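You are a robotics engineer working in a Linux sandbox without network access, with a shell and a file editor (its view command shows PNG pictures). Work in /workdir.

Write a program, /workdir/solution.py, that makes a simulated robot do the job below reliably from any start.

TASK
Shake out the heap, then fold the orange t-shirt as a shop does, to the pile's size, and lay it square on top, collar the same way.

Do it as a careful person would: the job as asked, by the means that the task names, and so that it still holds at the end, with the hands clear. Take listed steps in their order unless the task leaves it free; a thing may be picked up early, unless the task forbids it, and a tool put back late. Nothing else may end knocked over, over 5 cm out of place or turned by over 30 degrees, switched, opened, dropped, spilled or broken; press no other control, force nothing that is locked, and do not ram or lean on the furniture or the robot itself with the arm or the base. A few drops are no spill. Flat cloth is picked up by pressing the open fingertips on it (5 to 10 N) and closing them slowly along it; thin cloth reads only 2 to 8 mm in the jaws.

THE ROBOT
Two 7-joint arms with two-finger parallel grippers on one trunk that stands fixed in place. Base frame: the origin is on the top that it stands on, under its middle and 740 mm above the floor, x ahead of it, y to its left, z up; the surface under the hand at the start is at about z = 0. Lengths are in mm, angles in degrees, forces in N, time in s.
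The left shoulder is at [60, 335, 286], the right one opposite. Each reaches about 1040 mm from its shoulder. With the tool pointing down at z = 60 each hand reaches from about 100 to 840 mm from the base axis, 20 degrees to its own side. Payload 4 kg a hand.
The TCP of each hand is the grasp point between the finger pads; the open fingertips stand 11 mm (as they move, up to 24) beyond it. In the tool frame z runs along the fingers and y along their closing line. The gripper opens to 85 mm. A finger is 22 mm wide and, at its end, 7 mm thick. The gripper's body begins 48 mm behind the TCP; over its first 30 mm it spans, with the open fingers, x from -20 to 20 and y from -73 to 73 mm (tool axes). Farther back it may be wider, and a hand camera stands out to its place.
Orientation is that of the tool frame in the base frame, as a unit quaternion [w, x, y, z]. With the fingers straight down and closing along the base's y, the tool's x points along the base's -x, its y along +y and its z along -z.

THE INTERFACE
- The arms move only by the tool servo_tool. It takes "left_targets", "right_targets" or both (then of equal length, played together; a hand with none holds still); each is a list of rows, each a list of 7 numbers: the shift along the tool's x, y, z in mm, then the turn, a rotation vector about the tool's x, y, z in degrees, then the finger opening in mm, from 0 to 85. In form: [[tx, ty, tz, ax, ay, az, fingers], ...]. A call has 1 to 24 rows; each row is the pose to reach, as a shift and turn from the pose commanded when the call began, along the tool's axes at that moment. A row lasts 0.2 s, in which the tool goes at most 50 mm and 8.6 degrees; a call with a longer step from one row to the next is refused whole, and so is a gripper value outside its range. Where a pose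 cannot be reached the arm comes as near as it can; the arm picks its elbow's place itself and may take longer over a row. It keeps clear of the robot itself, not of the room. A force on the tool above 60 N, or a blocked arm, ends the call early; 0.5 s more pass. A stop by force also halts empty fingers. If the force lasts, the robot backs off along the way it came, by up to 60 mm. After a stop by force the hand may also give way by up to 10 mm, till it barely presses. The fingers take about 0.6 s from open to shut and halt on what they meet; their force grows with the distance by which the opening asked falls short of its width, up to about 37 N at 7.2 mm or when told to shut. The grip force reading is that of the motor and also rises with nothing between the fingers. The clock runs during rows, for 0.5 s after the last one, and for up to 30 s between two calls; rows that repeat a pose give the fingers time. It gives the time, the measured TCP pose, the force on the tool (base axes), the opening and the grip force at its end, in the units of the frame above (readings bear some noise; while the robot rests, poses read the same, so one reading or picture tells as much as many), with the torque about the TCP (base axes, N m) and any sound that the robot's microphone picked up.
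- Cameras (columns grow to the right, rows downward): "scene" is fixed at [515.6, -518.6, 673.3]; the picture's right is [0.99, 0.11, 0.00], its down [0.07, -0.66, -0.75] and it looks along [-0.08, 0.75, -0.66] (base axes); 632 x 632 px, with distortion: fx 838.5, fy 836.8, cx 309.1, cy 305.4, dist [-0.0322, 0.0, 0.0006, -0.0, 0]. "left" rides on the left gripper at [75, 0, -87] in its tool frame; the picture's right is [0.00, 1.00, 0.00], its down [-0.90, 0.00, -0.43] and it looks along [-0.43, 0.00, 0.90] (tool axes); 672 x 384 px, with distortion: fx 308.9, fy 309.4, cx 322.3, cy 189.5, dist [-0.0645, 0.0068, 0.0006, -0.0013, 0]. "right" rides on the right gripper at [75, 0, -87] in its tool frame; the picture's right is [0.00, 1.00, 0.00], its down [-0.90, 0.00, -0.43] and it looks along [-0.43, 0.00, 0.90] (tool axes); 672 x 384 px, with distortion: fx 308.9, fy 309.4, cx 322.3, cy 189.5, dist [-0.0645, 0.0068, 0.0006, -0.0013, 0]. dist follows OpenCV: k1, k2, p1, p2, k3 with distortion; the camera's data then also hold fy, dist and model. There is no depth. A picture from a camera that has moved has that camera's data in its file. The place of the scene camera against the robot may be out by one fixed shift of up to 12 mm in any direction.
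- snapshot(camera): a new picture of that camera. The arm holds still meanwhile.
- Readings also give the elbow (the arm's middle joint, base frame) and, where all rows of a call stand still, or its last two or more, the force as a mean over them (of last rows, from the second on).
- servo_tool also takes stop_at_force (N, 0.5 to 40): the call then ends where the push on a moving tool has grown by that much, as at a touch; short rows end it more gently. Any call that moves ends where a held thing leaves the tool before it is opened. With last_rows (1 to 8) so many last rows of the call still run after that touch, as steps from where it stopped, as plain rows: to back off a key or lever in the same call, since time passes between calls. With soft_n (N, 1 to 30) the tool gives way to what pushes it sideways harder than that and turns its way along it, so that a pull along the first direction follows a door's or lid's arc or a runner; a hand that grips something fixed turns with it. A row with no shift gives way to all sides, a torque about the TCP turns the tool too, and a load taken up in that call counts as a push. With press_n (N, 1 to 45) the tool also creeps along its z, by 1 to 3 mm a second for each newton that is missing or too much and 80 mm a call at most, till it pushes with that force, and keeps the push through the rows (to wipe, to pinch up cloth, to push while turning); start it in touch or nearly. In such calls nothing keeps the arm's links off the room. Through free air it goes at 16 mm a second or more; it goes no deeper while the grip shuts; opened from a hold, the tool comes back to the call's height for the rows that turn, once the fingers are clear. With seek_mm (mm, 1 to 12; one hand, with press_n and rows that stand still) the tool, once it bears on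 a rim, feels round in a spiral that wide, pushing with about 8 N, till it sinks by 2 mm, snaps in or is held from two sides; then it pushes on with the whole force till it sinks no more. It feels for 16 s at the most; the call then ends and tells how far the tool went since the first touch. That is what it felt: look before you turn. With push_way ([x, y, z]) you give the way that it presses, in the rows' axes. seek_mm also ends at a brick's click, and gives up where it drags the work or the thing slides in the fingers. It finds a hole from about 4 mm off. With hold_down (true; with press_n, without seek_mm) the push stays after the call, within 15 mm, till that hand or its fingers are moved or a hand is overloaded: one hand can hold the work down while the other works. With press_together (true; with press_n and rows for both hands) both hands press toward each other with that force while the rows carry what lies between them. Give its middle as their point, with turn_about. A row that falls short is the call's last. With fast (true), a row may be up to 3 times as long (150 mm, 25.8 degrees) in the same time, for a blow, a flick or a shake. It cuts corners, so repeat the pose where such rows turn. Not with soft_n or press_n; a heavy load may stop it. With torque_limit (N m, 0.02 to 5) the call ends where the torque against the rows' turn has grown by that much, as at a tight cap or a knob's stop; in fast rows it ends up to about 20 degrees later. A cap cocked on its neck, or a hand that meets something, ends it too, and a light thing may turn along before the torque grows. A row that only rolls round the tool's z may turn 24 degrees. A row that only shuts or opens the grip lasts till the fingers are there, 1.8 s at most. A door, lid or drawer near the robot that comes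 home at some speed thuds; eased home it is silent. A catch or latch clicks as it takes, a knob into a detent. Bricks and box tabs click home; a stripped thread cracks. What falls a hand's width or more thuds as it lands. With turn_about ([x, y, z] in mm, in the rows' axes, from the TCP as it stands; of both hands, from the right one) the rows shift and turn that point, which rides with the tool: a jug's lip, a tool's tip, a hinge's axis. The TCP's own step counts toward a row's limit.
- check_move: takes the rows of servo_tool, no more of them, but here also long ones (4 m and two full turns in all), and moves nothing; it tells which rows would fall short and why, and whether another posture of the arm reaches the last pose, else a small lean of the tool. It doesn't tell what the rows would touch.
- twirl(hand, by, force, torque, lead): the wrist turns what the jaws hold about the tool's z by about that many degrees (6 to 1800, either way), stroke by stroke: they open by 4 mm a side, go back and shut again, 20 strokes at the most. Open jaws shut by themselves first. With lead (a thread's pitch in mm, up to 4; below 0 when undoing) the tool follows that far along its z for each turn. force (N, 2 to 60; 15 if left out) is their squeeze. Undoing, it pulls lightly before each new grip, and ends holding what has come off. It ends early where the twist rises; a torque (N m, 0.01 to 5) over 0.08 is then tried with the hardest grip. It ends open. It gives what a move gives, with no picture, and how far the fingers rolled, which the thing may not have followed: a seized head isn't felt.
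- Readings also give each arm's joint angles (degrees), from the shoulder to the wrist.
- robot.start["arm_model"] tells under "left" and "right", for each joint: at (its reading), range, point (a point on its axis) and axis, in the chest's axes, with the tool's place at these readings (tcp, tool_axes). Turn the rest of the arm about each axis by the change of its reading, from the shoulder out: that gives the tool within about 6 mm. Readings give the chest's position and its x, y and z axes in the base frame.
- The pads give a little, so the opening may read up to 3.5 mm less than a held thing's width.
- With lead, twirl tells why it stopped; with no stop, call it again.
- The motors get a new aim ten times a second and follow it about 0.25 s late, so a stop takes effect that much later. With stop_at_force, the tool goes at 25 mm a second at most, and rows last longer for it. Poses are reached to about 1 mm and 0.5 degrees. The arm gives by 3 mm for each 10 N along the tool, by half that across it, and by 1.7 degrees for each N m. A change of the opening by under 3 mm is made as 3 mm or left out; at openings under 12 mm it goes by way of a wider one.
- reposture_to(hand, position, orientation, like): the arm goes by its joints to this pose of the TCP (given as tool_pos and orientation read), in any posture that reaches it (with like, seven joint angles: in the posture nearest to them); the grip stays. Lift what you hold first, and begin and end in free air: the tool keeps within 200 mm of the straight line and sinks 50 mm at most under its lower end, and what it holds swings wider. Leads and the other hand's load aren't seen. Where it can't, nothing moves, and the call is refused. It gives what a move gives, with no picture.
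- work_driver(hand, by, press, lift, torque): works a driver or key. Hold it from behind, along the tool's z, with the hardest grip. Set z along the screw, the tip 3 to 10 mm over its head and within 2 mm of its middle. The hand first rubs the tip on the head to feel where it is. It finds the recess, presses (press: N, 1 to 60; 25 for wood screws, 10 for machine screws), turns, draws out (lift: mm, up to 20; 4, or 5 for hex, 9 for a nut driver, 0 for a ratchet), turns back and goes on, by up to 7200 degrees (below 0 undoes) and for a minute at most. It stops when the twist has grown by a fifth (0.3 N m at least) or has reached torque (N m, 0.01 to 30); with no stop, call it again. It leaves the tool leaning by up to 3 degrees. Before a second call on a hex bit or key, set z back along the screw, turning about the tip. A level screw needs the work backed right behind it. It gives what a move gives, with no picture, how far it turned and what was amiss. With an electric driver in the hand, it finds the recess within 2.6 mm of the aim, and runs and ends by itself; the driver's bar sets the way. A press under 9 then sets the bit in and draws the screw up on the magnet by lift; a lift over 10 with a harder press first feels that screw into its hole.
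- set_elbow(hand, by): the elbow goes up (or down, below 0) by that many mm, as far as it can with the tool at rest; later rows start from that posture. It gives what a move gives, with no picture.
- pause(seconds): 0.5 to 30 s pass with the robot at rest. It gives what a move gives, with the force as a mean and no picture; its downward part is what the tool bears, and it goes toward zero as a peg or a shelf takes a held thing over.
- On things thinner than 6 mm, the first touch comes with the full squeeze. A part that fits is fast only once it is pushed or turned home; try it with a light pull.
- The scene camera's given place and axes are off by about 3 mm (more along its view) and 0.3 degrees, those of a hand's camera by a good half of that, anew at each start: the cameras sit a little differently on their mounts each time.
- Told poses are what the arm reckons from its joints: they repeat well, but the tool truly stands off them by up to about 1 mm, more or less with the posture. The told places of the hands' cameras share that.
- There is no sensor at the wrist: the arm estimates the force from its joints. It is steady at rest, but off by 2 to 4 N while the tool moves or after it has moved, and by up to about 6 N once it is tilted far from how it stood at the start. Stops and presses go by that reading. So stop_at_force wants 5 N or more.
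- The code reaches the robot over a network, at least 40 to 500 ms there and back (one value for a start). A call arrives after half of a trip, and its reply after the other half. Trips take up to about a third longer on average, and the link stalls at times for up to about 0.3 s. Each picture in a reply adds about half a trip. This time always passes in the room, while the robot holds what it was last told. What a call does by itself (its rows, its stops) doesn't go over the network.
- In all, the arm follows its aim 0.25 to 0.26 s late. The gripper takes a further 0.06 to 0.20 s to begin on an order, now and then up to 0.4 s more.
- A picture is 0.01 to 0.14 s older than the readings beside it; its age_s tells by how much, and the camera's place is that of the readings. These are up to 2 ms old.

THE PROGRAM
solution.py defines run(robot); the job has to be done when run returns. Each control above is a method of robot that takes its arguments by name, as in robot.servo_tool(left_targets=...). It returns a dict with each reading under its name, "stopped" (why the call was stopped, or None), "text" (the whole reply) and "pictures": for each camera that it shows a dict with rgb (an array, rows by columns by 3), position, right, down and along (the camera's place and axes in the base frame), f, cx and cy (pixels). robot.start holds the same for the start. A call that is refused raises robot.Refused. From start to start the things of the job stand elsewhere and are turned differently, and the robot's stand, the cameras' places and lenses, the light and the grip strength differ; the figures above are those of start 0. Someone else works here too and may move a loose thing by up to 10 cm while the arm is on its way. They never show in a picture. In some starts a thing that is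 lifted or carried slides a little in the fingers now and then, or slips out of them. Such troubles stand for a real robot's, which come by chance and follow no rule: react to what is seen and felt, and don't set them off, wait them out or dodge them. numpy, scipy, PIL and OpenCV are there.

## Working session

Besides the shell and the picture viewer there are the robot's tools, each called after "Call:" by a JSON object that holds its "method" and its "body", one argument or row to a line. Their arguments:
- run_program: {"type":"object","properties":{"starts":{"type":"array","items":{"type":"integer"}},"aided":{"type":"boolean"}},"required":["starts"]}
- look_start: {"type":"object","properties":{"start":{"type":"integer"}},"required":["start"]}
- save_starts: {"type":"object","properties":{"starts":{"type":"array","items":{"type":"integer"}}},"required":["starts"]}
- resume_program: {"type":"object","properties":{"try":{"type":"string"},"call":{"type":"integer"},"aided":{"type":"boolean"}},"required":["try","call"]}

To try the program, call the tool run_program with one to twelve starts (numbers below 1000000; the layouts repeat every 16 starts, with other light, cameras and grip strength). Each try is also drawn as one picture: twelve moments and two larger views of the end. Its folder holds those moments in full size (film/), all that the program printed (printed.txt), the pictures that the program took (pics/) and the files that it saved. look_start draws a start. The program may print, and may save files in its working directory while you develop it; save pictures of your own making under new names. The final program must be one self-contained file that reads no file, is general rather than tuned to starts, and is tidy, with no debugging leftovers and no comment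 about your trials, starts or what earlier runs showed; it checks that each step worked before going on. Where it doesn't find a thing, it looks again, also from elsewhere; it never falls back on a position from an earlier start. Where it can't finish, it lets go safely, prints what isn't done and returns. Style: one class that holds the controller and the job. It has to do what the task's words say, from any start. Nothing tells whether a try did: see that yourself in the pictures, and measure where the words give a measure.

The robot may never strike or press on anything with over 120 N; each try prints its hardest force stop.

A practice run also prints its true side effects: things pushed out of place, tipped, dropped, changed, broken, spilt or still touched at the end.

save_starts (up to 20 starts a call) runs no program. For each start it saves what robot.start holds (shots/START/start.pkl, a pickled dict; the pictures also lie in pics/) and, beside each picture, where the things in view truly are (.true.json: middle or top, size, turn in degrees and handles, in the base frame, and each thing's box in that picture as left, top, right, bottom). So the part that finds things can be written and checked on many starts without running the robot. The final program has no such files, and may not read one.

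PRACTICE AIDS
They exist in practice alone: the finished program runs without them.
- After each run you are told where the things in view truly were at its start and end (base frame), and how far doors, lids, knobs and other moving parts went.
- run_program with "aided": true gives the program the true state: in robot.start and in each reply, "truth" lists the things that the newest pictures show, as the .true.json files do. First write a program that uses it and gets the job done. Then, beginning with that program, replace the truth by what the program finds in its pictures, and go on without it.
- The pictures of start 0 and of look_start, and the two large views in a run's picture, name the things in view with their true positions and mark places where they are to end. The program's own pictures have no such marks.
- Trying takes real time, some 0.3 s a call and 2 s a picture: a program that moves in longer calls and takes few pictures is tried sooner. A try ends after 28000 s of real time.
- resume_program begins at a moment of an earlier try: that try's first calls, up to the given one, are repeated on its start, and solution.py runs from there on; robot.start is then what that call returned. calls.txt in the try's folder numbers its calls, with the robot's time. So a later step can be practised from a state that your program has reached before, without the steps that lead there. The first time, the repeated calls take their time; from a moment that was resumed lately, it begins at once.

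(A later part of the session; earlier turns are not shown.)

View /tmp/v.png

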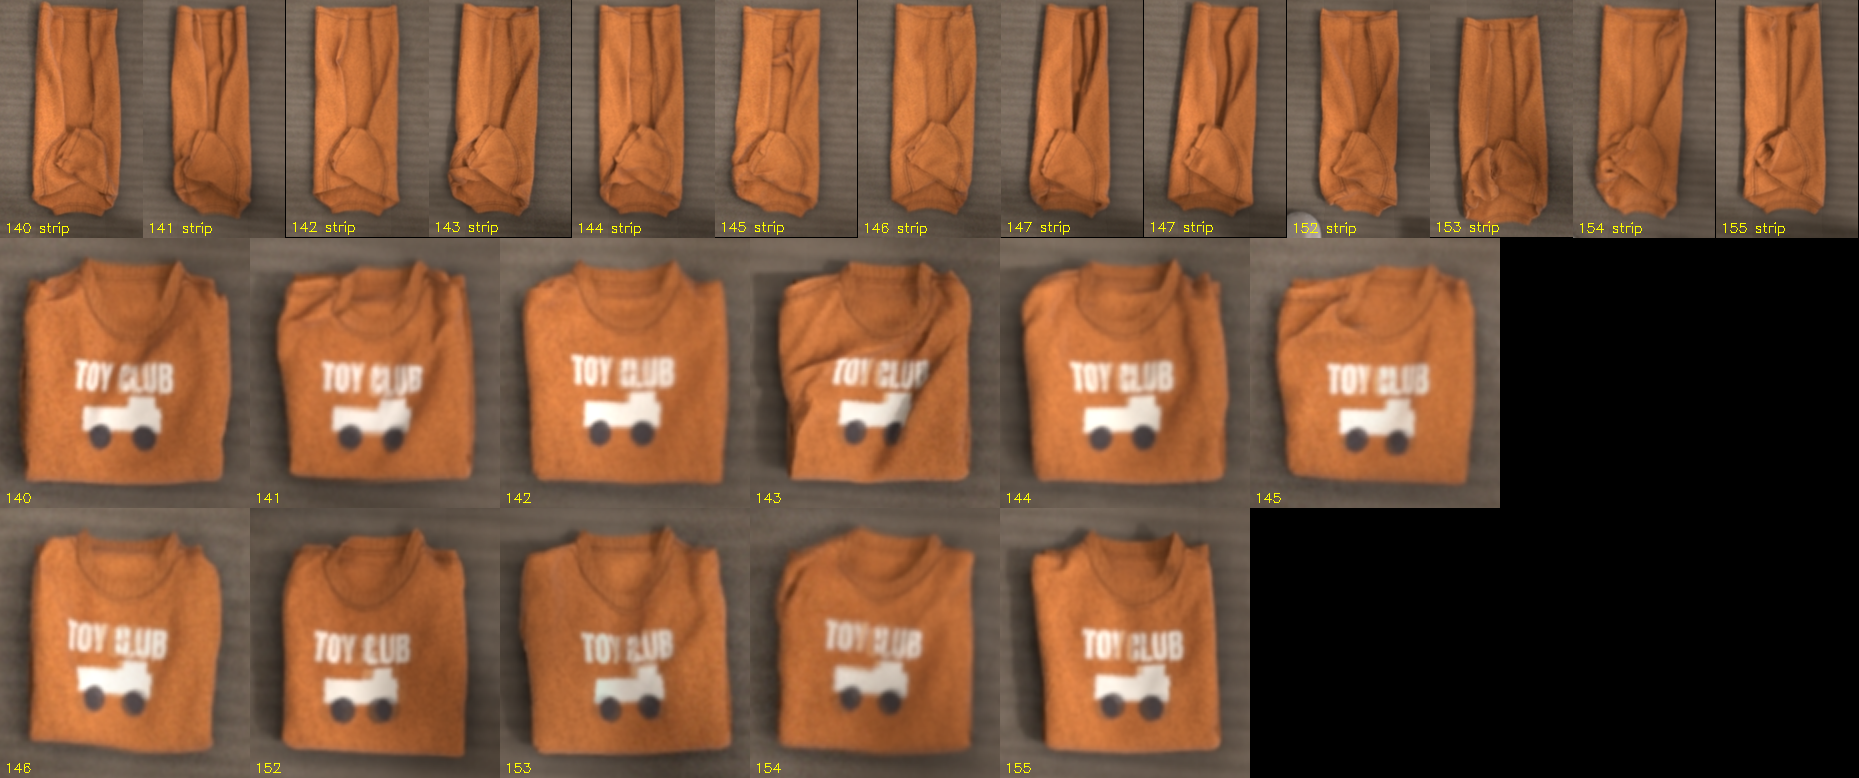

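```bash
cd /workdir/runs; f() { grep "^#" $1/log.txt | grep -v snap | awk -v a=$2 -v b=$3 '{n=substr($1,2)+0} n>=a && n<=b' | sed -E 's/\[[0-9]+s t=[0-9.]+\] //; s/ F[-0-9,]+ w[0-9.]+//g; s/ [a-z_\/]*\/([a-z_]+\/[a-z_]+)/ \1/; s/STOP.*/STOP/'; }; f 019_start143 66 90; echo; f 019_start147 128 170
```

```text
#66 servo look/hover n=5 | 504,156,461 E219,306,675 J10,23,-8,51,-6,104,70 | 505,-148,461 E226,-312,672 J8,24,-15,50,-3,104,67 
#67 repos hover/ease_arms n=0 | 504,156,460 E219,306,675 J11,23,-8,51,-6,104,70 | 505,-148,461 E241,-340,666 J-1,26,-35,49,6,104,61 
#70 servo look_at_pile/hover n=5 | 384,30,431 E143,298,697 J25,12,-14,72,-7,88,51 | 386,-420,430 E136,-410,692 J-43,16,-30,70,-2,109,103 
#72 servo look/hover n=6 | 515,153,460 E232,304,669 J10,24,-9,48,-6,104,70 | 515,-150,461 E251,-336,661 J0,28,-34,47,6,105,62 
#75 servo carry_to_pile/pinch n=7 | 546,85,90 E279,93,556 J49,50,47,88,-48,62,16 | 537,-82,89 E284,-136,585 J42,44,32,90,-38,54,2 
#76 servo carry_to_pile/pinch n=5 | 546,85,25 E304,83,524 J47,55,43,90,-54,55,20 | 537,-82,25 E314,-128,554 J40,50,28,92,-42,46,6 
#77 servo carry_to_pile/pinch n=7 | 545,64,30 E330,128,538 J38,53,34,93,-63,55,32 | 539,-61,30 E337,-181,565 J29,48,18,96,-54,42,21 
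#78 servo carry_to_pile/pinch n=1 | 544,62,41 E324,129,545 J38,52,35,93,-62,56,31 | 538,-60,41 E331,-181,571 J30,47,18,96,-53,43,20 
#79 servo attempt/carry_to_pile n=8 | 469,67,225 E136,243,691 J52,15,36,118,-52,34,25 | 462,-57,224 E240,-415,656 J-22,29,-70,117,-128,-28,98 
#80 servo attempt/carry_to_pile n=13 | 334,-276,209 E112,84,623 J79,36,29,87,-46,38,0 | 278,-388,210 E-106,-631,530 J-116,55,-123,141,-137,-53,121 
#81 servo attempt/carry_to_pile n=12 | 441,-333,82 E291,6,423 J55,71,17,31,-40,73,-13 | 383,-443,83 E70,-712,463 J-87,66,-82,123,-122,-51,128 
#82 servo carry_to_pile/let_go n=7 | 454,-308,147 E294,27,460 J53,65,17,31,-38,78,-14 | 369,-468,148 E25,-699,486 J-94,62,-92,118,-132,-61,136 
#83 servo look_at_pile/hover n=8 | 408,-83,354 E178,196,667 J50,25,15,69,-22,80,35 | 382,-437,344 E212,-690,443 J-65,69,-131,90,-132,-117,175  STOP
#84 repos hover/ease_arms n=0 | 407,-83,353 E178,196,667 J50,25,15,69,-22,80,35 | 382,-438,344 E211,-690,443 J-65,69,-131,90,-132,-117,175 
#85 servo look_at_pile/hover n=8 | 404,-67,365 E171,207,673 J50,23,15,70,-21,82,38 | 382,-436,344 E213,-689,443 J-65,69,-131,90,-132,-117,176  STOP
#86 servo put_down/put_down n=1 | 404,-67,365 E171,207,672 J50,23,15,70,-21,82,38 | 382,-436,344 E213,-689,443 J-65,69,-131,90,-132,-117,176 
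#87 servo put_down/put_down n=4 | 405,-63,378 E171,210,674 J49,23,15,68,-20,84,37 | 381,-436,350 E210,-689,448 J-65,68,-131,89,-132,-118,175  STOP
#88 servo spread_by_tip/pinch n=4 | 391,-99,365 E184,162,651 J55,30,13,57,-14,91,37 | 388,-433,340 E218,-686,444 J-64,68,-130,90,-131,-117,176  STOP
#89 servo put_down/put_down n=1 | 390,-99,365 E184,162,651 J55,30,13,57,-14,91,37 | 388,-433,340 E218,-686,446 J-64,68,-130,90,-131,-117,176 
#90 servo put_down/put_down n=4 | 390,-99,390 E187,161,650 J55,30,13,52,-14,96,36 | 387,-431,346 E218,-683,451 J-64,68,-131,89,-131,-117,176  STOP

#128 servo spread_by_hem/shake_and_lay n=24 | 566,133,41 E310,93,528 J45,54,43,86,-41,57,100 | 567,-146,41 E394,-325,542 J2,53,-32,85,33,52,45 
#129 servo shake_and_lay/let_go n=7 | 604,132,106 E315,109,538 J42,53,45,74,-38,68,96 | 604,-146,106 E386,-329,551 J1,51,-35,74,30,64,51 
#130 servo look/hover n=6 | 393,145,461 E94,277,702 J64,8,52,73,-16,99,75 | 393,-158,461 E124,-362,701 J-21,10,-51,71,0,97,60 
#131 repos hover/ease_arms n=0 | 394,145,461 E109,312,703 J26,7,6,72,-10,98,68 | 393,-159,461 E126,-363,700 J-20,11,-51,71,0,97,60 
#134 servo turn_flaps/pinch n=7 | 522,147,90 E275,138,592 J43,43,38,96,-36,53,13 | 506,-157,90 E284,-206,620 J30,37,17,99,-18,45,-6 
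#135 servo turn_flaps/pinch n=5 | 522,147,25 E307,130,562 J40,49,33,98,-40,45,17 | 506,-157,26 E321,-198,588 J28,44,14,102,-21,36,-4 
#136 servo turn_flaps/pinch n=7 | 522,134,26 E311,138,564 J38,48,31,98,-42,45,18 | 507,-144,26 E323,-204,589 J27,44,12,102,-23,35,-3 
#137 servo turn_flaps/pinch n=1 | 521,133,36 E304,135,568 J40,48,33,98,-42,47,18 | 506,-143,37 E316,-205,595 J27,42,12,101,-22,37,-3 
#138 servo attempt/turn_flaps n=16 | 524,184,134 E259,151,610 J44,39,43,94,-30,59,12 | 506,-143,36 E316,-205,595 J27,42,12,101,-22,37,-3 
#139 servo attempt/turn_flaps n=16 | 524,184,134 E259,150,610 J44,39,43,94,-30,59,12 | 504,-195,134 E258,-218,640 J31,32,21,99,-15,52,-7 
#140 servo look/hover n=7 | 370,151,461 E81,315,706 J50,3,30,76,-11,98,69 | 370,-153,461 E97,-352,704 J-20,6,-48,74,-4,96,62 
#141 repos hover/ease_arms n=0 | 369,150,460 E84,322,706 J30,3,9,76,-10,97,67 | 370,-153,461 E98,-352,704 J-20,7,-48,74,-4,96,61 
#144 servo turn_flaps/pinch n=7 | 280,188,91 E175,272,686 J29,18,1,138,-8,24,-18 | 282,-213,90 E207,-341,680 J-2,21,-31,138,16,25,-46 
#145 servo turn_flaps/pinch n=5 | 280,188,27 E257,241,647 J26,31,-4,141,-11,7,-15 | 282,-212,25 E278,-287,643 J13,32,-14,142,27,8,-54 
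#146 servo turn_flaps/pinch n=7 | 280,176,27 E265,255,645 J22,31,-9,142,-12,5,-14 | 284,-199,26 E287,-305,639 J8,33,-19,141,26,8,-52 
#147 servo turn_flaps/pinch n=1 | 279,175,37 E252,257,653 J22,29,-8,142,-12,7,-15 | 283,-200,36 E278,-316,646 J5,32,-22,141,25,11,-51 
#148 servo attempt/turn_flaps n=2 | 280,187,36 E229,218,655 J35,29,3,140,-10,11,-20 | 282,-197,37 E251,-257,653 J22,29,-11,141,26,12,-60 
#149 servo attempt/turn_flaps n=21 | 280,198,134 E118,282,700 J44,10,16,135,-5,36,-22 | 282,-197,37 E252,-257,653 J22,29,-11,141,26,12,-60 
#150 servo attempt/turn_flaps n=23 | 280,198,134 E118,281,700 J44,10,16,135,-5,36,-22 | 282,-184,134 E151,-318,697 J11,13,-25,132,9,36,-46 
#151 servo look/hover n=7 | 350,150,461 E69,330,707 J83,-1,60,79,-9,97,66 | 351,-154,461 E69,-335,707 J3,2,-20,78,-9,97,66 
#152 repos hover/ease_arms n=0 | 350,150,461 E69,330,707 J83,-1,60,79,-8,97,66 | 351,-154,460 E70,-335,706 J3,2,-20,78,-9,97,66 
#155 servo turn_collar/pinch n=6 | 188,92,91 E288,354,639 J170,-34,128,141,1,19,102 | 168,-67,91 E177,-240,680 J40,21,-30,138,24,20,40 
#156 servo turn_collar/pinch n=5 | 188,91,27 E372,337,569 J176,-48,134,144,67,8,41 | 169,-67,27 E177,-145,645 J59,31,-7,142,35,2,31 
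#157 servo turn_collar/pinch n=7 | 199,82,27 E405,414,511 J164,-58,130,143,76,7,44 | 179,-55,27 E105,-113,644 J80,32,11,142,32,-2,27 
#158 servo turn_collar/pinch n=1 | 201,82,36 E403,431,508 J161,-59,125,143,72,11,46 | 180,-55,38 E110,-131,653 J78,29,8,142,32,2,27 
#159 servo attempt/turn_collar n=20 | 250,76,99 E365,442,553 J158,-51,106,132,44,34,40 | 239,-70,100 E310,-393,619 J-12,38,-59,135,23,18,49 STOP
#160 servo put_down/put_down n=1 | 250,76,99 E365,442,553 J158,-51,106,132,44,34,40 | 239,-70,99 E310,-393,619 J-12,38,-59,135,23,18,49 
#161 servo put_down/put_down n=4 | 242,71,112 E364,443,554 J157,-51,102,131,41,37,40 | 239,-70,114 E300,-404,624 J-15,37,-63,134,21,21,49 STOP
#162 servo look/hover n=6 | 234,67,123 E363,443,555 J157,-51,100,131,40,38,41 | 239,-70,126 E291,-412,628 J-17,36,-66,133,20,24,50 STOP
#163 repos hover/ease_arms n=0 | 232,61,131 E361,444,557 J157,-51,98,131,39,39,41 | 239,-70,125 E291,-412,628 J-17,36,-66,133,20,24,50 STOP
#164 repos hover/ease_arms n=0 | 232,61,131 E361,444,557 J157,-51,98,131,39,39,41 | 239,-69,126 E248,-365,661 J-8,28,-50,133,-12,23,83 
#165 servo look/hover n=11 | 230,59,143 E358,444,560 J157,-50,96,130,37,41,42 | 243,-73,138 E231,-368,668 J-10,25,-51,132,-12,27,82 STOP
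#166 servo put_down/put_down n=1 | 229,59,142 E358,444,560 J157,-50,96,130,37,41,42 | 243,-72,138 E231,-368,668 J-10,25,-51,132,-12,27,82 
#167 servo put_down/put_down n=4 | 224,58,150 E357,445,561 J157,-50,94,129,36,43,42 | 244,-76,146 E222,-372,672 J-12,24,-52,132,-13,29,83 STOP
#168 servo look/hover n=6 | 217,54,164 E355,445,563 J156,-50,91,128,34,45,43 | 244,-76,162 E202,-376,679 J-15,21,-55,130,-14,32,83 STOP
#169 repos hover/ease_arms n=0 | 214,51,170 E354,446,564 J156,-50,90,128,34,45,43 | 244,-76,162 E201,-376,680 J-15,21,-55,130,-14,32,83 STOP
#170 servo look/hover n=10 | 212,50,183 E349,446,569 J156,-48,87,127,32,47,43 | 249,-79,175 E186,-377,685 J-17,19,-56,129,-14,36,82 STOP
```

```bash
cd /workdir/runs; cat > ../dev/posture.py <<'EOF'
import glob,re,sys,numpy as np,collections
S=collections.defaultdict(list)
for d in sorted(glob.glob(f"/workdir/runs/{sys.argv[1]}*")):
    seen=set(); prev=None
    for l in open(d+"/log.txt"):
        J=re.findall(r" E(\S+) J(\S+)",l)
        if not J: continue
        q=np.array([[int(x) for x in (e+","+j).split(",")] for e,j in J]); who=l.split(" ")[4].split("/")[-2:]
        for i in (0,1):
            for name,bad in (("J2",q[i,4]<-18),("J6",q[i,8]<-15),("J5",abs(q[i,7])>100),("J7",abs(q[i,9])>172),("J1",abs(q[i,3])>125)):
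                if bad and (i,name) not in seen: seen.add((i,name)); print(d[14:],l.split(" ")[0],"/".join(who),"LR"[i],name,q[i].tolist())
        if " repos " in l and prev is not None and np.abs(q-prev)[:,3:].max()<4: S["noop"].append(f"{d[14:17]}_{d[23:]}{l.split(' ')[0]}")
        prev=q
print(S["noop"])
EOF
python ../dev/posture.py "01[6-9]"
```

```text
016_start103 #107 attempt/carry_to_pile R J2 [-22, -467, 675, 57, -23, 28, 143, 1, 44, -41]
016_start105 #1 survey/ease_arms L J7 [133, 379, 697, -30, 12, -34, 101, 7, 69, 174]
016_start105 #86 attempt/carry_to_pile R J2 [2, -451, 685, 62, -19, 35, 143, 12, 33, -66]
016_start105 #87 attempt/carry_to_pile R J1 [209, -508, 637, 126, -34, 131, 139, 14, 9, -32]
016_start106 #1 survey/ease_arms L J7 [138, 344, 699, -6, 11, -12, 85, 2, 84, 174]
016_start96 #70 carry_to_pile/pinch R J2 [241, 14, 447, -120, -67, -99, 89, -74, 86, 27]
016_start96 #75 attempt/carry_to_pile R J1 [251, -277, 657, -168, -27, -99, 120, -33, 86, 114]
017_start113 #69 bring_back/shake_and_lay L J2 [-39, 429, 683, 43, -19, -4, 88, 16, 112, 49]
017_start120 #136 attempt/carry_to_pile R J2 [50, -467, 684, 83, -19, 25, 143, 18, 44, -91]
017_start121 #1 survey/ease_arms L J7 [116, 387, 699, -41, 12, -44, 101, 8, 71, 175]
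017_start122 #63 turn_collar/pinch L J7 [271, 396, 644, -16, 32, -2, 142, -32, 44, 175]
017_start125 #64 turn_collar/pinch L J7 [342, 362, 597, -5, 43, -16, 142, -47, 22, 173]
018_start135 #79 attempt/carry_to_pile R J2 [-8, -476, 675, 63, -23, 23, 143, 10, 43, -57]
018_start136 #61 turn_collar/pinch L J7 [307, 495, 584, -33, 45, -6, 135, -17, 53, 176]
018_start136 #83 attempt/carry_to_pile R J1 [-174, -223, 619, 159, 37, 141, 143, -30, 52, -20]
018_start137 #61 turn_collar/pinch L J7 [239, 373, 664, -12, 26, 0, 139, -31, 41, 174]
018_start137 #81 attempt/carry_to_pile R J1 [-106, -197, 649, 146, 30, 144, 143, -36, 42, -11]
018_start138 #61 turn_collar/pinch L J7 [277, 399, 640, -16, 33, -7, 141, -34, 42, 175]
018_start138 #83 attempt/carry_to_pile R J2 [263, -451, 635, 145, -34, 150, 124, -9, 36, 32]
018_start138 #83 attempt/carry_to_pile R J1 [263, -451, 635, 145, -34, 150, 124, -9, 36, 32]
019_start140 #60 turn_collar/pinch R J7 [283, -320, 643, 4, 32, -4, 141, -50, 41, 175]
019_start142 #79 attempt/carry_to_pile R J2 [190, -530, 633, 119, -35, 155, 120, -13, 39, 35]
019_start143 #79 attempt/carry_to_pile R J6 [240, -415, 656, -22, 29, -70, 117, -128, -28, 98]
019_start143 #79 attempt/carry_to_pile R J5 [240, -415, 656, -22, 29, -70, 117, -128, -28, 98]
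019_start143 #83 look_at_pile/hover R J7 [212, -690, 443, -65, 69, -131, 90, -132, -117, 175]
019_start146 #58 turn_collar/pinch L J7 [249, 262, 655, 21, 28, 7, 141, -56, 42, 175]
019_start147 #155 turn_collar/pinch L J2 [288, 354, 639, 170, -34, 128, 141, 1, 19, 102]
019_start147 #155 turn_collar/pinch L J1 [288, 354, 639, 170, -34, 128, 141, 1, 19, 102]
019_start152 #61 turn_collar/pinch L J7 [326, 492, 568, -30, 48, -4, 133, -17, 55, 176]
019_start152 #82 attempt/carry_to_pile R J1 [-193, -185, 590, 154, 43, 145, 143, -34, 59, -10]
019_start153 #148 attempt/carry_to_pile R J1 [-83, -203, 661, 144, 26, 145, 143, -34, 43, -7]
019_start154 #1 survey/ease_arms L J7 [135, 313, 700, 17, 10, 23, 104, -4, 67, -173]
019_start154 #80 attempt/carry_to_pile R J2 [-46, -456, 673, 47, -24, 66, 143, -14, 45, 44]
019_start154 #81 attempt/carry_to_pile R J1 [266, -458, 630, 144, -36, 146, 123, -5, 36, 27]
['016_100#3', '016_100#70', '016_102#7', '016_102#58', '016_102#72', '016_105#8', '016_98#68', '017_112#84', '017_113#4', '017_117#3', '017_119#10', '017_120#126', '017_122#8', '018_128#3', '018_128#70', '018_135#9', '018_138#9', '018_139#56', '019_140#57', '019_143#84', '019_143#92', '019_143#100', '019_144#4', '019_144#71', '019_146#55', '019_147#152', '019_147#163', '019_147#169', '019_154#9', '019_155#58']
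```

```bash
cd /workdir/runs; for d in 018_* 019_*; do grep "spread_by_ends" $d/log.txt | head -10 | python3 -c "
import sys,re
L=list(sys.stdin); o=[]
for l in L[3:]:
    m=re.findall(r'\| (\S+) F(\S+) w(\S+)',l)
    if float(m[0][2])>20: break
    o.append(f\"{int(m[0][0].split(',')[1])-int(m[1][0].split(',')[1])}:{(int(m[1][1].split(',')[1])-int(m[0][1].split(',')[1]))/2:.0f}N {m[0][2]}/{m[1][2]}\"+('!' if 'STOP' in l else ''))
print('$d'[9:],' | '.join(o[:1]+o[3:]))
"; done; cd ../dev; python stage.py 019 hem,open,flap 9 153,147 >/dev/null
```

```text
128 169:0N 1.6/3.1 | 424:2N 1.6/3.1 | 424:1N 1.6/3.1 | 424:1N 1.6/3.1 | 424:0N 1.6/3.1
129 165:0N 3.2/3.6 | 424:2N 3.2/3.6 | 423:0N 3.2/3.6 | 424:0N 3.2/3.6 | 424:1N 3.2/3.6
130 182:0N 3.2/3.2 | 425:2N 2.8/3.2 | 424:2N 2.8/3.2 | 425:-0N 2.8/3.2 | 425:0N 2.8/3.2
131 169:0N 3.2/4.8 | 423:4N 3.2/5.2 | 422:4N 3.2/5.2 | 423:4N 3.2/5.2 | 421:4N 3.2/5.2
132 160:1N 2.1/2.5 | 424:3N 2.1/2.5 | 424:4N 2.1/2.5 | 422:3N 2.1/2.5 | 423:3N 2.1/2.5
133 152:0N 1.7/3.7 | 423:3N 1.7/4.1 | 423:2N 1.7/4.1 | 423:2N 1.7/4.1 | 423:2N 1.7/4.1
134 104:2N 3.1/4.8 | 422:4N 2.0/3.9 | 423:4N 2.0/3.9 | 424:4N 2.0/3.9 | 423:4N 2.0/3.9
135 129:-1N 1.9/2.4 | 424:2N 1.6/2.4 | 424:0N 1.6/2.4 | 425:0N 1.6/2.4 | 424:0N 1.6/2.4
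136 125:-0N 2.0/2.4 | 423:1N 2.0/2.0 | 424:0N 2.0/2.0 | 424:0N 2.0/2.0 | 423:0N 2.0/2.0
137 161:-0N 4.5/2.8 | 422:4N 3.8/2.4 | 423:2N 3.8/2.4 | 424:2N 3.8/2.4 | 423:2N 3.8/2.4
138 182:-1N 2.5/4.5 | 424:0N 2.5/3.9 | 424:0N 2.5/3.9 | 426:0N 2.5/3.9 | 424:-0N 2.5/3.9
139 107:0N 2.3/3.1 | 424:-0N 2.1/3.1 | 423:0N 2.1/3.1 | 424:0N 2.1/3.1 | 425:1N 2.1/3.1
140 143:-1N 2.1/3.9 | 423:0N 1.6/4.4 | 423:1N 1.6/4.4 | 424:0N 1.6/4.4 | 422:1N 1.6/3.9
141 164:-0N 2.0/3.5 | 424:0N 2.0/3.5 | 424:0N 2.0/3.5 | 424:0N 2.0/3.5 | 423:-1N 2.0/3.1
142 169:-1N 2.0/4.1 | 424:0N 2.0/2.7 | 424:0N 2.0/2.7 | 424:0N 2.0/2.7 | 424:-0N 2.0/2.7
143 102:0N 2.1/2.4 | 425:0N 2.1/2.4 | 424:0N 2.1/2.4 | 423:0N 2.1/2.4 | 423:0N 2.1/2.4
144 167:0N 2.4/3.2 | 422:5N 2.4/3.2 | 423:4N 2.4/3.2 | 423:4N 2.4/3.2 | 421:3N 2.4/3.2
145 165:2N 1.5/3.9 | 424:4N 1.5/3.9 | 424:2N 1.5/3.9 | 424:2N 1.5/3.9 | 424:2N 1.5/3.6
146 178:-2N 4.3/2.5 | 423:2N 3.6/2.5 | 423:2N 3.6/2.5 | 423:2N 3.6/2.5 | 423:2N 3.6/2.5
147 173:0N 2.5/4.0 | 425:0N 2.5/4.0 | 425:0N 2.5/4.0 | 424:0N 2.5/4.0 | 423:1N 2.5/4.0
152 128:-1N 3.2/2.4 | 424:2N 3.2/2.4 | 424:0N 3.2/2.4 | 425:2N 3.2/2.4 | 424:1N 3.2/2.4
153 160:0N 5.0/4.3 | 422:3N 5.0/5.0 | 423:-0N 0.0/4.3!
154 175:0N 3.5/2.9 | 423:2N 2.4/2.9 | 422:2N 2.4/2.9 | 423:2N 2.4/2.9 | 421:2N 2.4/2.9
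155 108:1N 3.1/1.9 | 424:1N 3.1/1.9 | 423:2N 3.1/1.9 | 424:2N 3.1/1.9 | 424:0N 3.1/1.9
```

View /tmp/v.png

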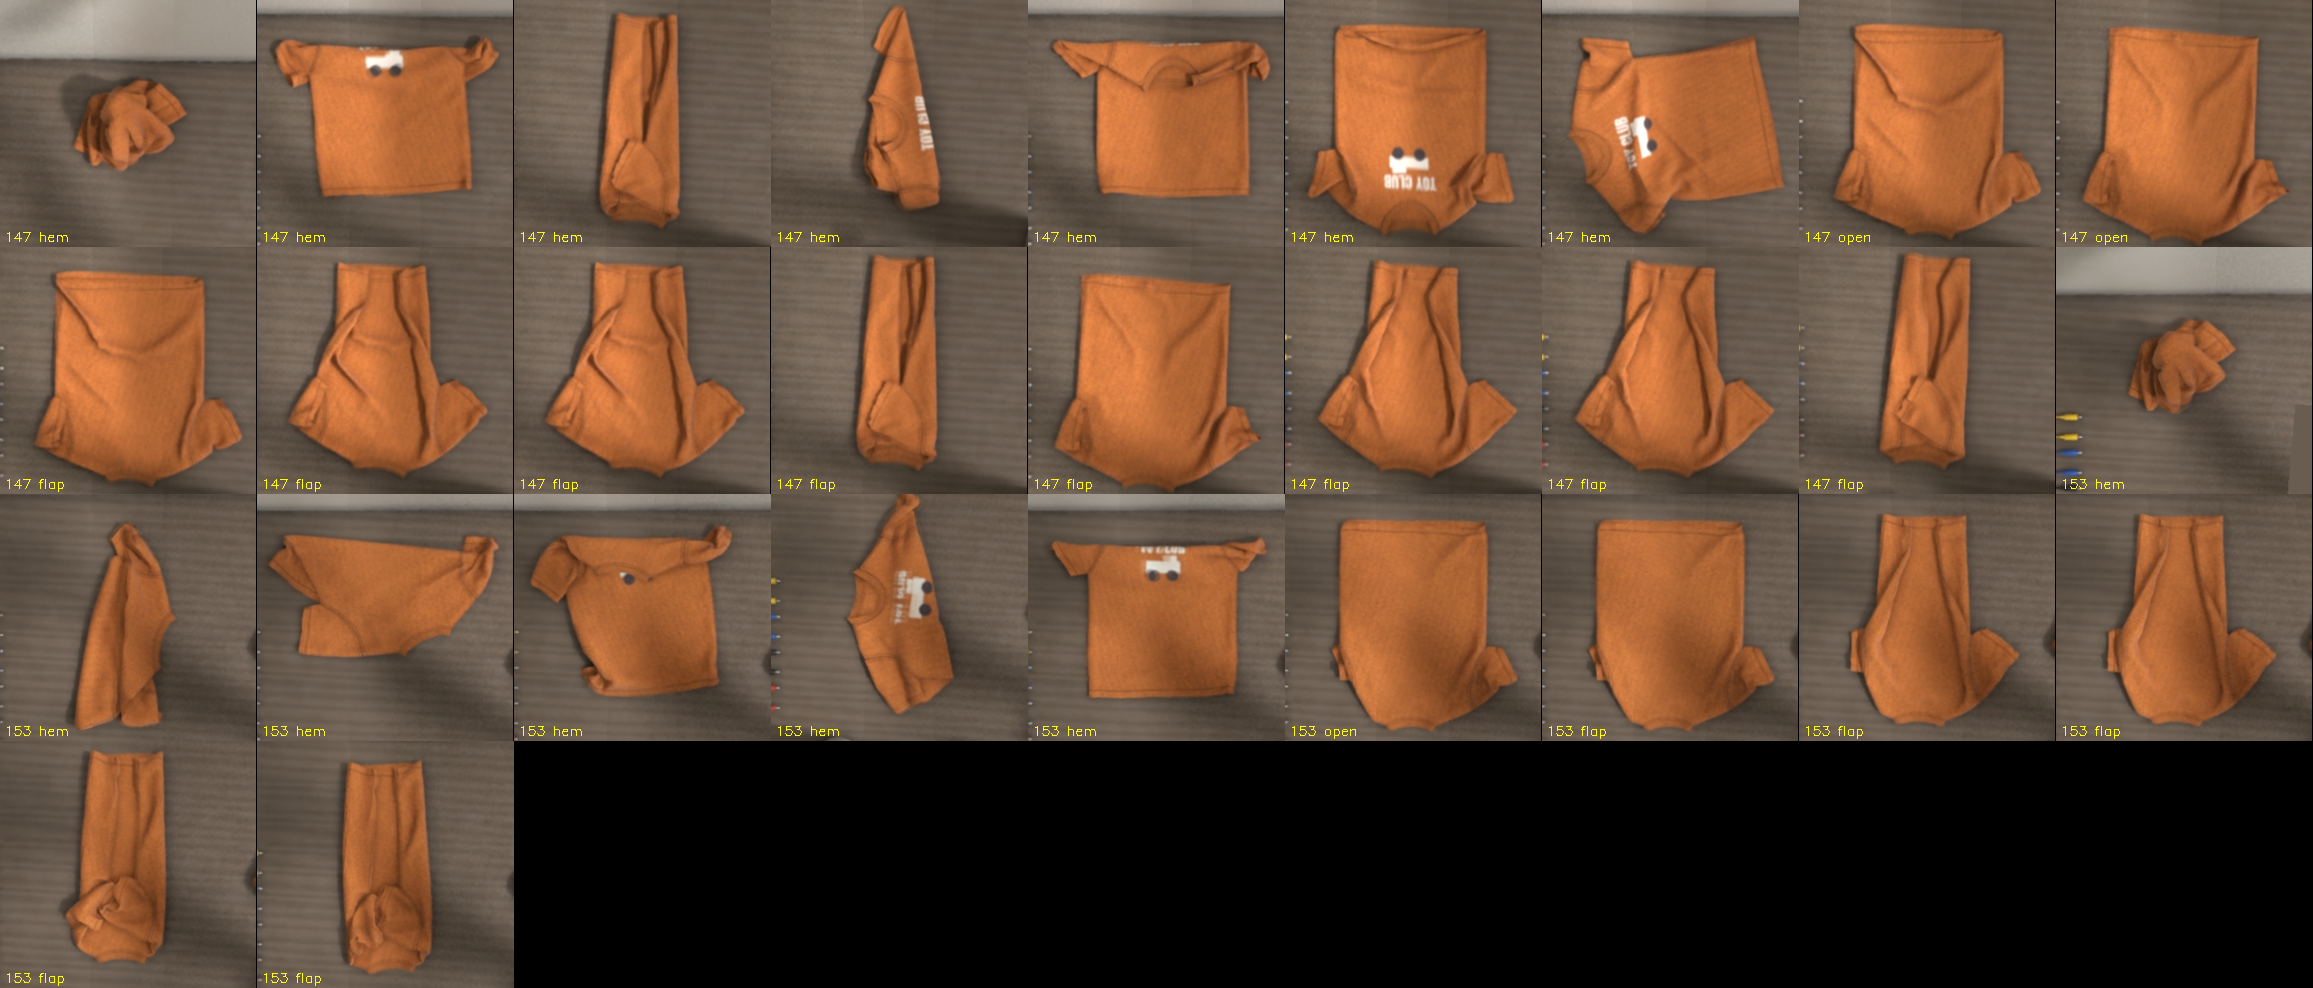

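```bash
cd /workdir/dev; ls; cat mk.sh; cat var.py; wc -l p*.py; cat p0_head.py p1_motion.py
```

```text
base.py
dry.py
ed.py
hmap.py
hook0.py
hook1.py
judge.py
kin.py
mk.sh
mos.py
neat.py
off.py
old
own.py
p0_head.py
p1_motion.py
p2_sight.py
p3_find.py
p4_hand.py
p5_job.py
posture.py
raw.py
rep.py
s1.py
see.py
sm.sh
stage.py
stops.sh
survey_view.py
t_hem.py
t_lean.py
t_mid.py
t_pack.py
var.py
vis.py
x_check.py
#!/bin/bash
# mk.sh: dev build;  mk.sh final: the plain program
cd /workdir/dev
if [ "$1" = final ]; then cat p[0-9]_*.py > ../solution.py
else ( echo "SRC = r'''"; cat p[0-9]_*.py; echo "'''"; cat hook0.py var.py ${1:-hook1.py} ) > ../solution.py; fi
python3 - <<'PY'
import ast,glob
ast.parse(open('/workdir/solution.py').read())
src="".join(open(f).read() for f in sorted(glob.glob("p[0-9]_*.py"))); ast.parse(src)
exec(open("var.py").read())
for k,v in VARIANTS.items():
    s=src
    for a,b in v: assert s.count(a)==1,(k,a,s.count(a)); s=s.replace(a,b)
    ast.parse(s)
print("lines",src.count("\n"),"longest",max(map(len,src.split("\n"))))
PY
A = ("16, -30", "16, -45")
B = ("t + 4 * share", "t + 10 * share")
VARIANTS = {140: [], 141: [A], 142: [B], 143: [A, B], 144: [], 145: [A], 146: [B], 147: [A, B], 152: [], 153: [A], 154: [B], 155: [A, B]}
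   54 p0_head.py
  166 p1_motion.py
   78 p2_sight.py
  190 p3_find.py
  182 p4_hand.py
  100 p5_job.py
   14 posture.py
  784 total
"""Shake out a heaped t-shirt, fold it as a shop does and lay it square on its pile.

A pose is [x, y, z of the fingertips, yaw, lean toward +x, lean toward +y, opening];
the two hands' poses go together as an array of two rows, left then right.
A frame is [x, y, heading] on the table; in it, s runs along the heading and t to its left.
"""
from contextlib import suppress
from itertools import permutations

import cv2
import numpy as np
from scipy import ndimage
from scipy.spatial.transform import Rotation

HANDS = ("left", "right")
SIDE = np.array([1, -1])
BOTH = np.array([True, True])
X, Y, Z, YAW, LEAN_X, LEAN_Y, GAP = range(7)
DOWN = Rotation.from_quat([0, 1, 0, 0])

# The hand as balls (x, y, z from the fingertips, radius): wrist, barrel, knuckles, camera, plug.
HAND_BALLS = np.array([[0, 0, -333, 64], [0, 0, -170, 48], [0, 46, -90, 25], [0, -46, -90, 25],
                       [72, 0, -130, 38], [-42, 0, -135, 26]], float)
COLUMN_RADIUS = 47
ELBOW_SWING = (0, -40)
LEANS = np.mgrid[-45:46, -45:46].reshape(2, -1).T.astype(float)

# The table is mapped on a grid of CELL mm.
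CELL = 2.0
GRID = np.stack(np.meshgrid(np.arange(0, 900, CELL), np.arange(-800, 900, CELL), indexing="ij"), -1)
SEARCH = np.array([[0, 0], [90, 0], [0, -130], [0, 130], [-90, 0]])

# The shirt lying open, in mm: its body, and the middle of a cuff from the middle of the hem.
WIDTH, LENGTH = 310, 435
CUFF_S, CUFF_T = -285, 222

# How often the whole job, the spreading and any other step are tried.
ROUNDS, SPREADS, TRIES = 3, 10, 3


class ShirtFolder:
    def __init__(self, robot):
        self.robot = robot
        self.reading = robot.start
        joints = np.array([robot.start["arm_model"][hand]["point"] for hand in HANDS])
        self.shoulders = joints[:, 0] * [1, 1, 0] + robot.start["chest position"]
        self.upper_arm, self.forearm = np.linalg.norm(np.diff(joints[0, 1::2], axis=0), axis=1)
        self.walls = np.array([np.inf, np.inf])
        self.pile = self.pile_size = self.lane = self.place = self.colour = None
        self.pile_top = self.stage = 0
        self.stacked = False
        self.shirt = np.zeros(GRID.shape[:2], bool)
        self.pose = self.measured_pose([min(85, self.reading[hand + "_width"]) for hand in HANDS])

    # ---- Geometry ----

    @staticmethod
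    def axes(heading):
        """Rows: the unit vectors along a heading and to its left."""
        c, s = np.cos(np.radians(heading)), np.sin(np.radians(heading))
        return np.array([[c, s], [-s, c]])

    @staticmethod
    def heading(vector):
        return np.degrees(np.arctan2(vector[..., 1], vector[..., 0]))

    @staticmethod
    def wrap(angle, period=360):
        return (angle + period / 2) % period - period / 2

    def to_table(self, frame, points):
        return frame[:2] + np.asarray(points) @ self.axes(frame[2])

    def to_frame(self, frame, points):
        return (points - frame[:2]) @ self.axes(frame[2]).T

    @staticmethod
    def tilt(lean):
        return Rotation.from_rotvec(lean @ [[0, -1, 0], [1, 0, 0]], degrees=True)

    def attitude(self, yaw, lean):
        return self.tilt(lean) * Rotation.from_euler("z", yaw, degrees=True) * DOWN

    @staticmethod
    def finger_reach(gap):
        """How far the fingertips stand beyond the TCP; they swing forward as they shut."""
        return np.sqrt(57.15 ** 2 - (gap / 2 - 4.9) ** 2) - 32.04

    def tool(self, pose):
        """The TCP and the orientation of one hand's pose."""
        turn = self.attitude(pose[YAW], pose[LEAN_X:GAP])
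        return pose[:YAW] - turn.apply([0, 0, self.finger_reach(pose[GAP])]), turn

    def pair(self, frame, s, t, z, yaw, ahead=0, outward=0, gap=0):
        """Poses mirrored about a frame's axis; each value is one number or one for each hand."""
        s, t, z, yaw, ahead, outward, gap, _ = np.broadcast_arrays(s, t, z, yaw, ahead, outward, gap, SIDE)
        lean = np.c_[ahead, SIDE * outward] @ self.axes(frame[2])
        return np.c_[self.to_table(frame, np.c_[s, SIDE * t]), z, frame[2] + SIDE * yaw, lean, gap]

    @staticmethod
    def vary(pose, z=None, rise=0, gap=None, shift=0):
        pose = pose.copy()
        pose[:, :Z] += shift
        pose[:, Z] = (pose[:, Z] if z is None else z) + rise
        if gap is not None:
            pose[:, GAP] = gap
        return pose

    # ---- Motion ----

    def read(self, name):
        return np.array([self.reading[f"{hand}_{name}"] for hand in HANDS])

    def bearing(self, i, point):
        """The direction of a point from an arm's shoulder, counted toward that arm's side."""
        return SIDE[i] * self.heading(point[:Z] - self.shoulders[i, :Z])

    def measured_pose(self, gaps):
        poses = []
        for i, gap in enumerate(gaps):
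            turn = Rotation.from_quat(np.roll(self.read("orientation")[i], -1))
            along = turn.apply([0, 0, 1])
            lean = along[:2] / max(np.hypot(*along[:2]), 1e-9) * np.degrees(np.arccos(min(-along[2], 1)))
            tip = self.read("tool_pos")[i] + along * self.finger_reach(gap)
            yaw = (self.tilt(lean).inv() * turn * DOWN.inv()).as_rotvec(degrees=True)[2]
            wound = SIDE[i] * (180 + self.bearing(i, tip) - self.read("joint angles")[i, 6])
            poses.append([*tip, wound + self.wrap(yaw - wound), *lean, gap])
        return np.array(poses)

    def strain(self, i, pose, leans):
        """For each lean, how far a hand is beyond its arm's reach or too near a wall or column."""
        turns = self.attitude(pose[YAW], leans).as_matrix()
        balls = pose[:YAW] + np.einsum("nij,bj->nbi", turns, HAND_BALLS[:, :3])
        radii = HAND_BALLS[:, 3]
        wrist = balls[:, 0] - self.shoulders[i]
        reach, level = np.linalg.norm(wrist, axis=1), np.hypot(wrist[:, X], wrist[:, Y])
        crook = (self.forearm ** 2 + reach ** 2 - self.upper_arm ** 2) / (2 * self.forearm * reach)
        slope = np.arctan2(wrist[:, Z], level) - np.arccos(np.clip(crook, -1, 1))
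        forearm = np.c_[wrist[:, :Z] * (np.cos(slope) / level)[:, None], np.sin(slope)]
        bend = np.degrees(np.arccos(np.clip(np.sum(forearm * turns[:, :, 2], axis=1), -1, 1)))
        excess = [0 * reach, 258 - reach, reach - 712, 5 * (bend - 113),
                  (balls[..., :Z] + radii[:, None] + 13 - self.walls).max(axis=(1, 2))]
        for j, column in enumerate(self.shoulders):
            above = np.maximum(balls[..., Z] - column[Z], 0) * (j == i)
            away = np.hypot(np.linalg.norm(balls[..., :Z] - column[:Z], axis=2), above)
            excess.append((radii + COLUMN_RADIUS + 30 - away).max(axis=1))
        return np.max(excess, axis=0)

    def fit(self, poses, uneven=1):
        """The nearest poses that the arms can take, by leaning the hands about their fingertips.

        A lean that lifts one finger above the other counts uneven times as much.
        """
        poses = poses.copy()
        poses[:, :Z] = np.minimum(poses[:, :Z], self.walls - 36)
        for i, pose in enumerate(poses):
            if self.strain(i, pose, pose[None, LEAN_X:GAP])[0] > 0:
                change = (LEANS - pose[LEAN_X:GAP]) @ self.axes(pose[YAW]).T
                cost = np.hypot(change[:, 0], uneven * change[:, 1]) + 50 * self.strain(i, pose, LEANS)
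                pose[LEAN_X:GAP] = LEANS[np.argmin(cost)]
            barrel = pose[:YAW] + self.tool(pose)[1].apply(HAND_BALLS[1, :3])
            middle = SIDE[i] * (180 + self.bearing(i, barrel))
            pose[YAW] = np.clip(pose[YAW], middle - 145, middle + 145)
        return poses

    def between(self, a, b, step, turn):
        """Evenly spaced poses after a, up to b, within a step and a turn of each other."""
        way = max(np.linalg.norm(self.tool(p)[0] - self.tool(q)[0]) for p, q in zip(a, b))
        angle = np.linalg.norm((b - a)[:, YAW:GAP], axis=1).max()
        return np.linspace(a, b, 1 + int(np.ceil(max(way / step, angle / turn, 1))))[1:]

    def move(self, *goals, step=40, fast=False, **options):
        """Take the hands through the goals, step mm a row; raise RuntimeError if they fall short."""
        most = 3 if fast else 1
        path = [self.pose]
        for goal in goals:
            for poses in self.between(path[-1], self.fit(goal), step, 7 * most):
                path.extend(self.between(path[-1], self.fit(poses), 47 * most, 7.6 * most))
        for first in range(1, len(path), 24):
            self.play(np.array(path[first:first + 24]), fast=fast, **options)

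    def play(self, path, **options):
        for i, hand in enumerate(HANDS):
            origin, start = self.tool(self.pose[i])
            rows = []
            for pose in path[:, i]:
                tcp, turn = self.tool(pose)
                rows.append([*start.inv().apply(tcp - origin),
                             *(start.inv() * turn).as_rotvec(degrees=True), np.clip(pose[GAP], 0, 85)])
            options[hand + "_targets"] = np.array(rows).tolist()
        try:
            self.reading = self.robot.servo_tool(**options)
        except self.robot.Refused as refusal:
            raise RuntimeError(str(refusal)) from refusal
        trouble = self.reading["stopped"] or next((key for key in self.reading if "out of reach" in key), None)
        self.pose = self.measured_pose(path[-1, :, GAP]) if trouble else path[-1]
        if trouble:
            raise RuntimeError(trouble)

    def ease_arms(self):
        """Bring each elbow back to where it keeps clear of the wall and of the other arm."""
        for i, swing in enumerate(ELBOW_SWING):
            joints = self.read("joint angles")[i]
            if abs(joints[2] - swing) > 20 or joints[1] < -15:
                tcp, turn = self.tool(self.pose[i])
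                like = [0.75 * swing - self.bearing(i, tcp), abs(joints[1]), swing, joints[3], 0, *joints[5:]]
                with suppress(self.robot.Refused):
                    self.reading = self.robot.reposture_to(
                        hand=HANDS[i], position=tcp.tolist(), orientation=np.roll(turn.as_quat(), 1).tolist(),
                        like=np.array(like).tolist())

    def hover(self, poses):
        """Take the empty hands up and over to poses high above the table."""
        try:
            self.move(self.vary(self.pose, z=np.maximum(self.pose[:, Z], 170)), poses, poses, step=100, fast=True)
        except RuntimeError:
            self.ease_arms()
            self.move(poses, poses)
        self.ease_arms()
```

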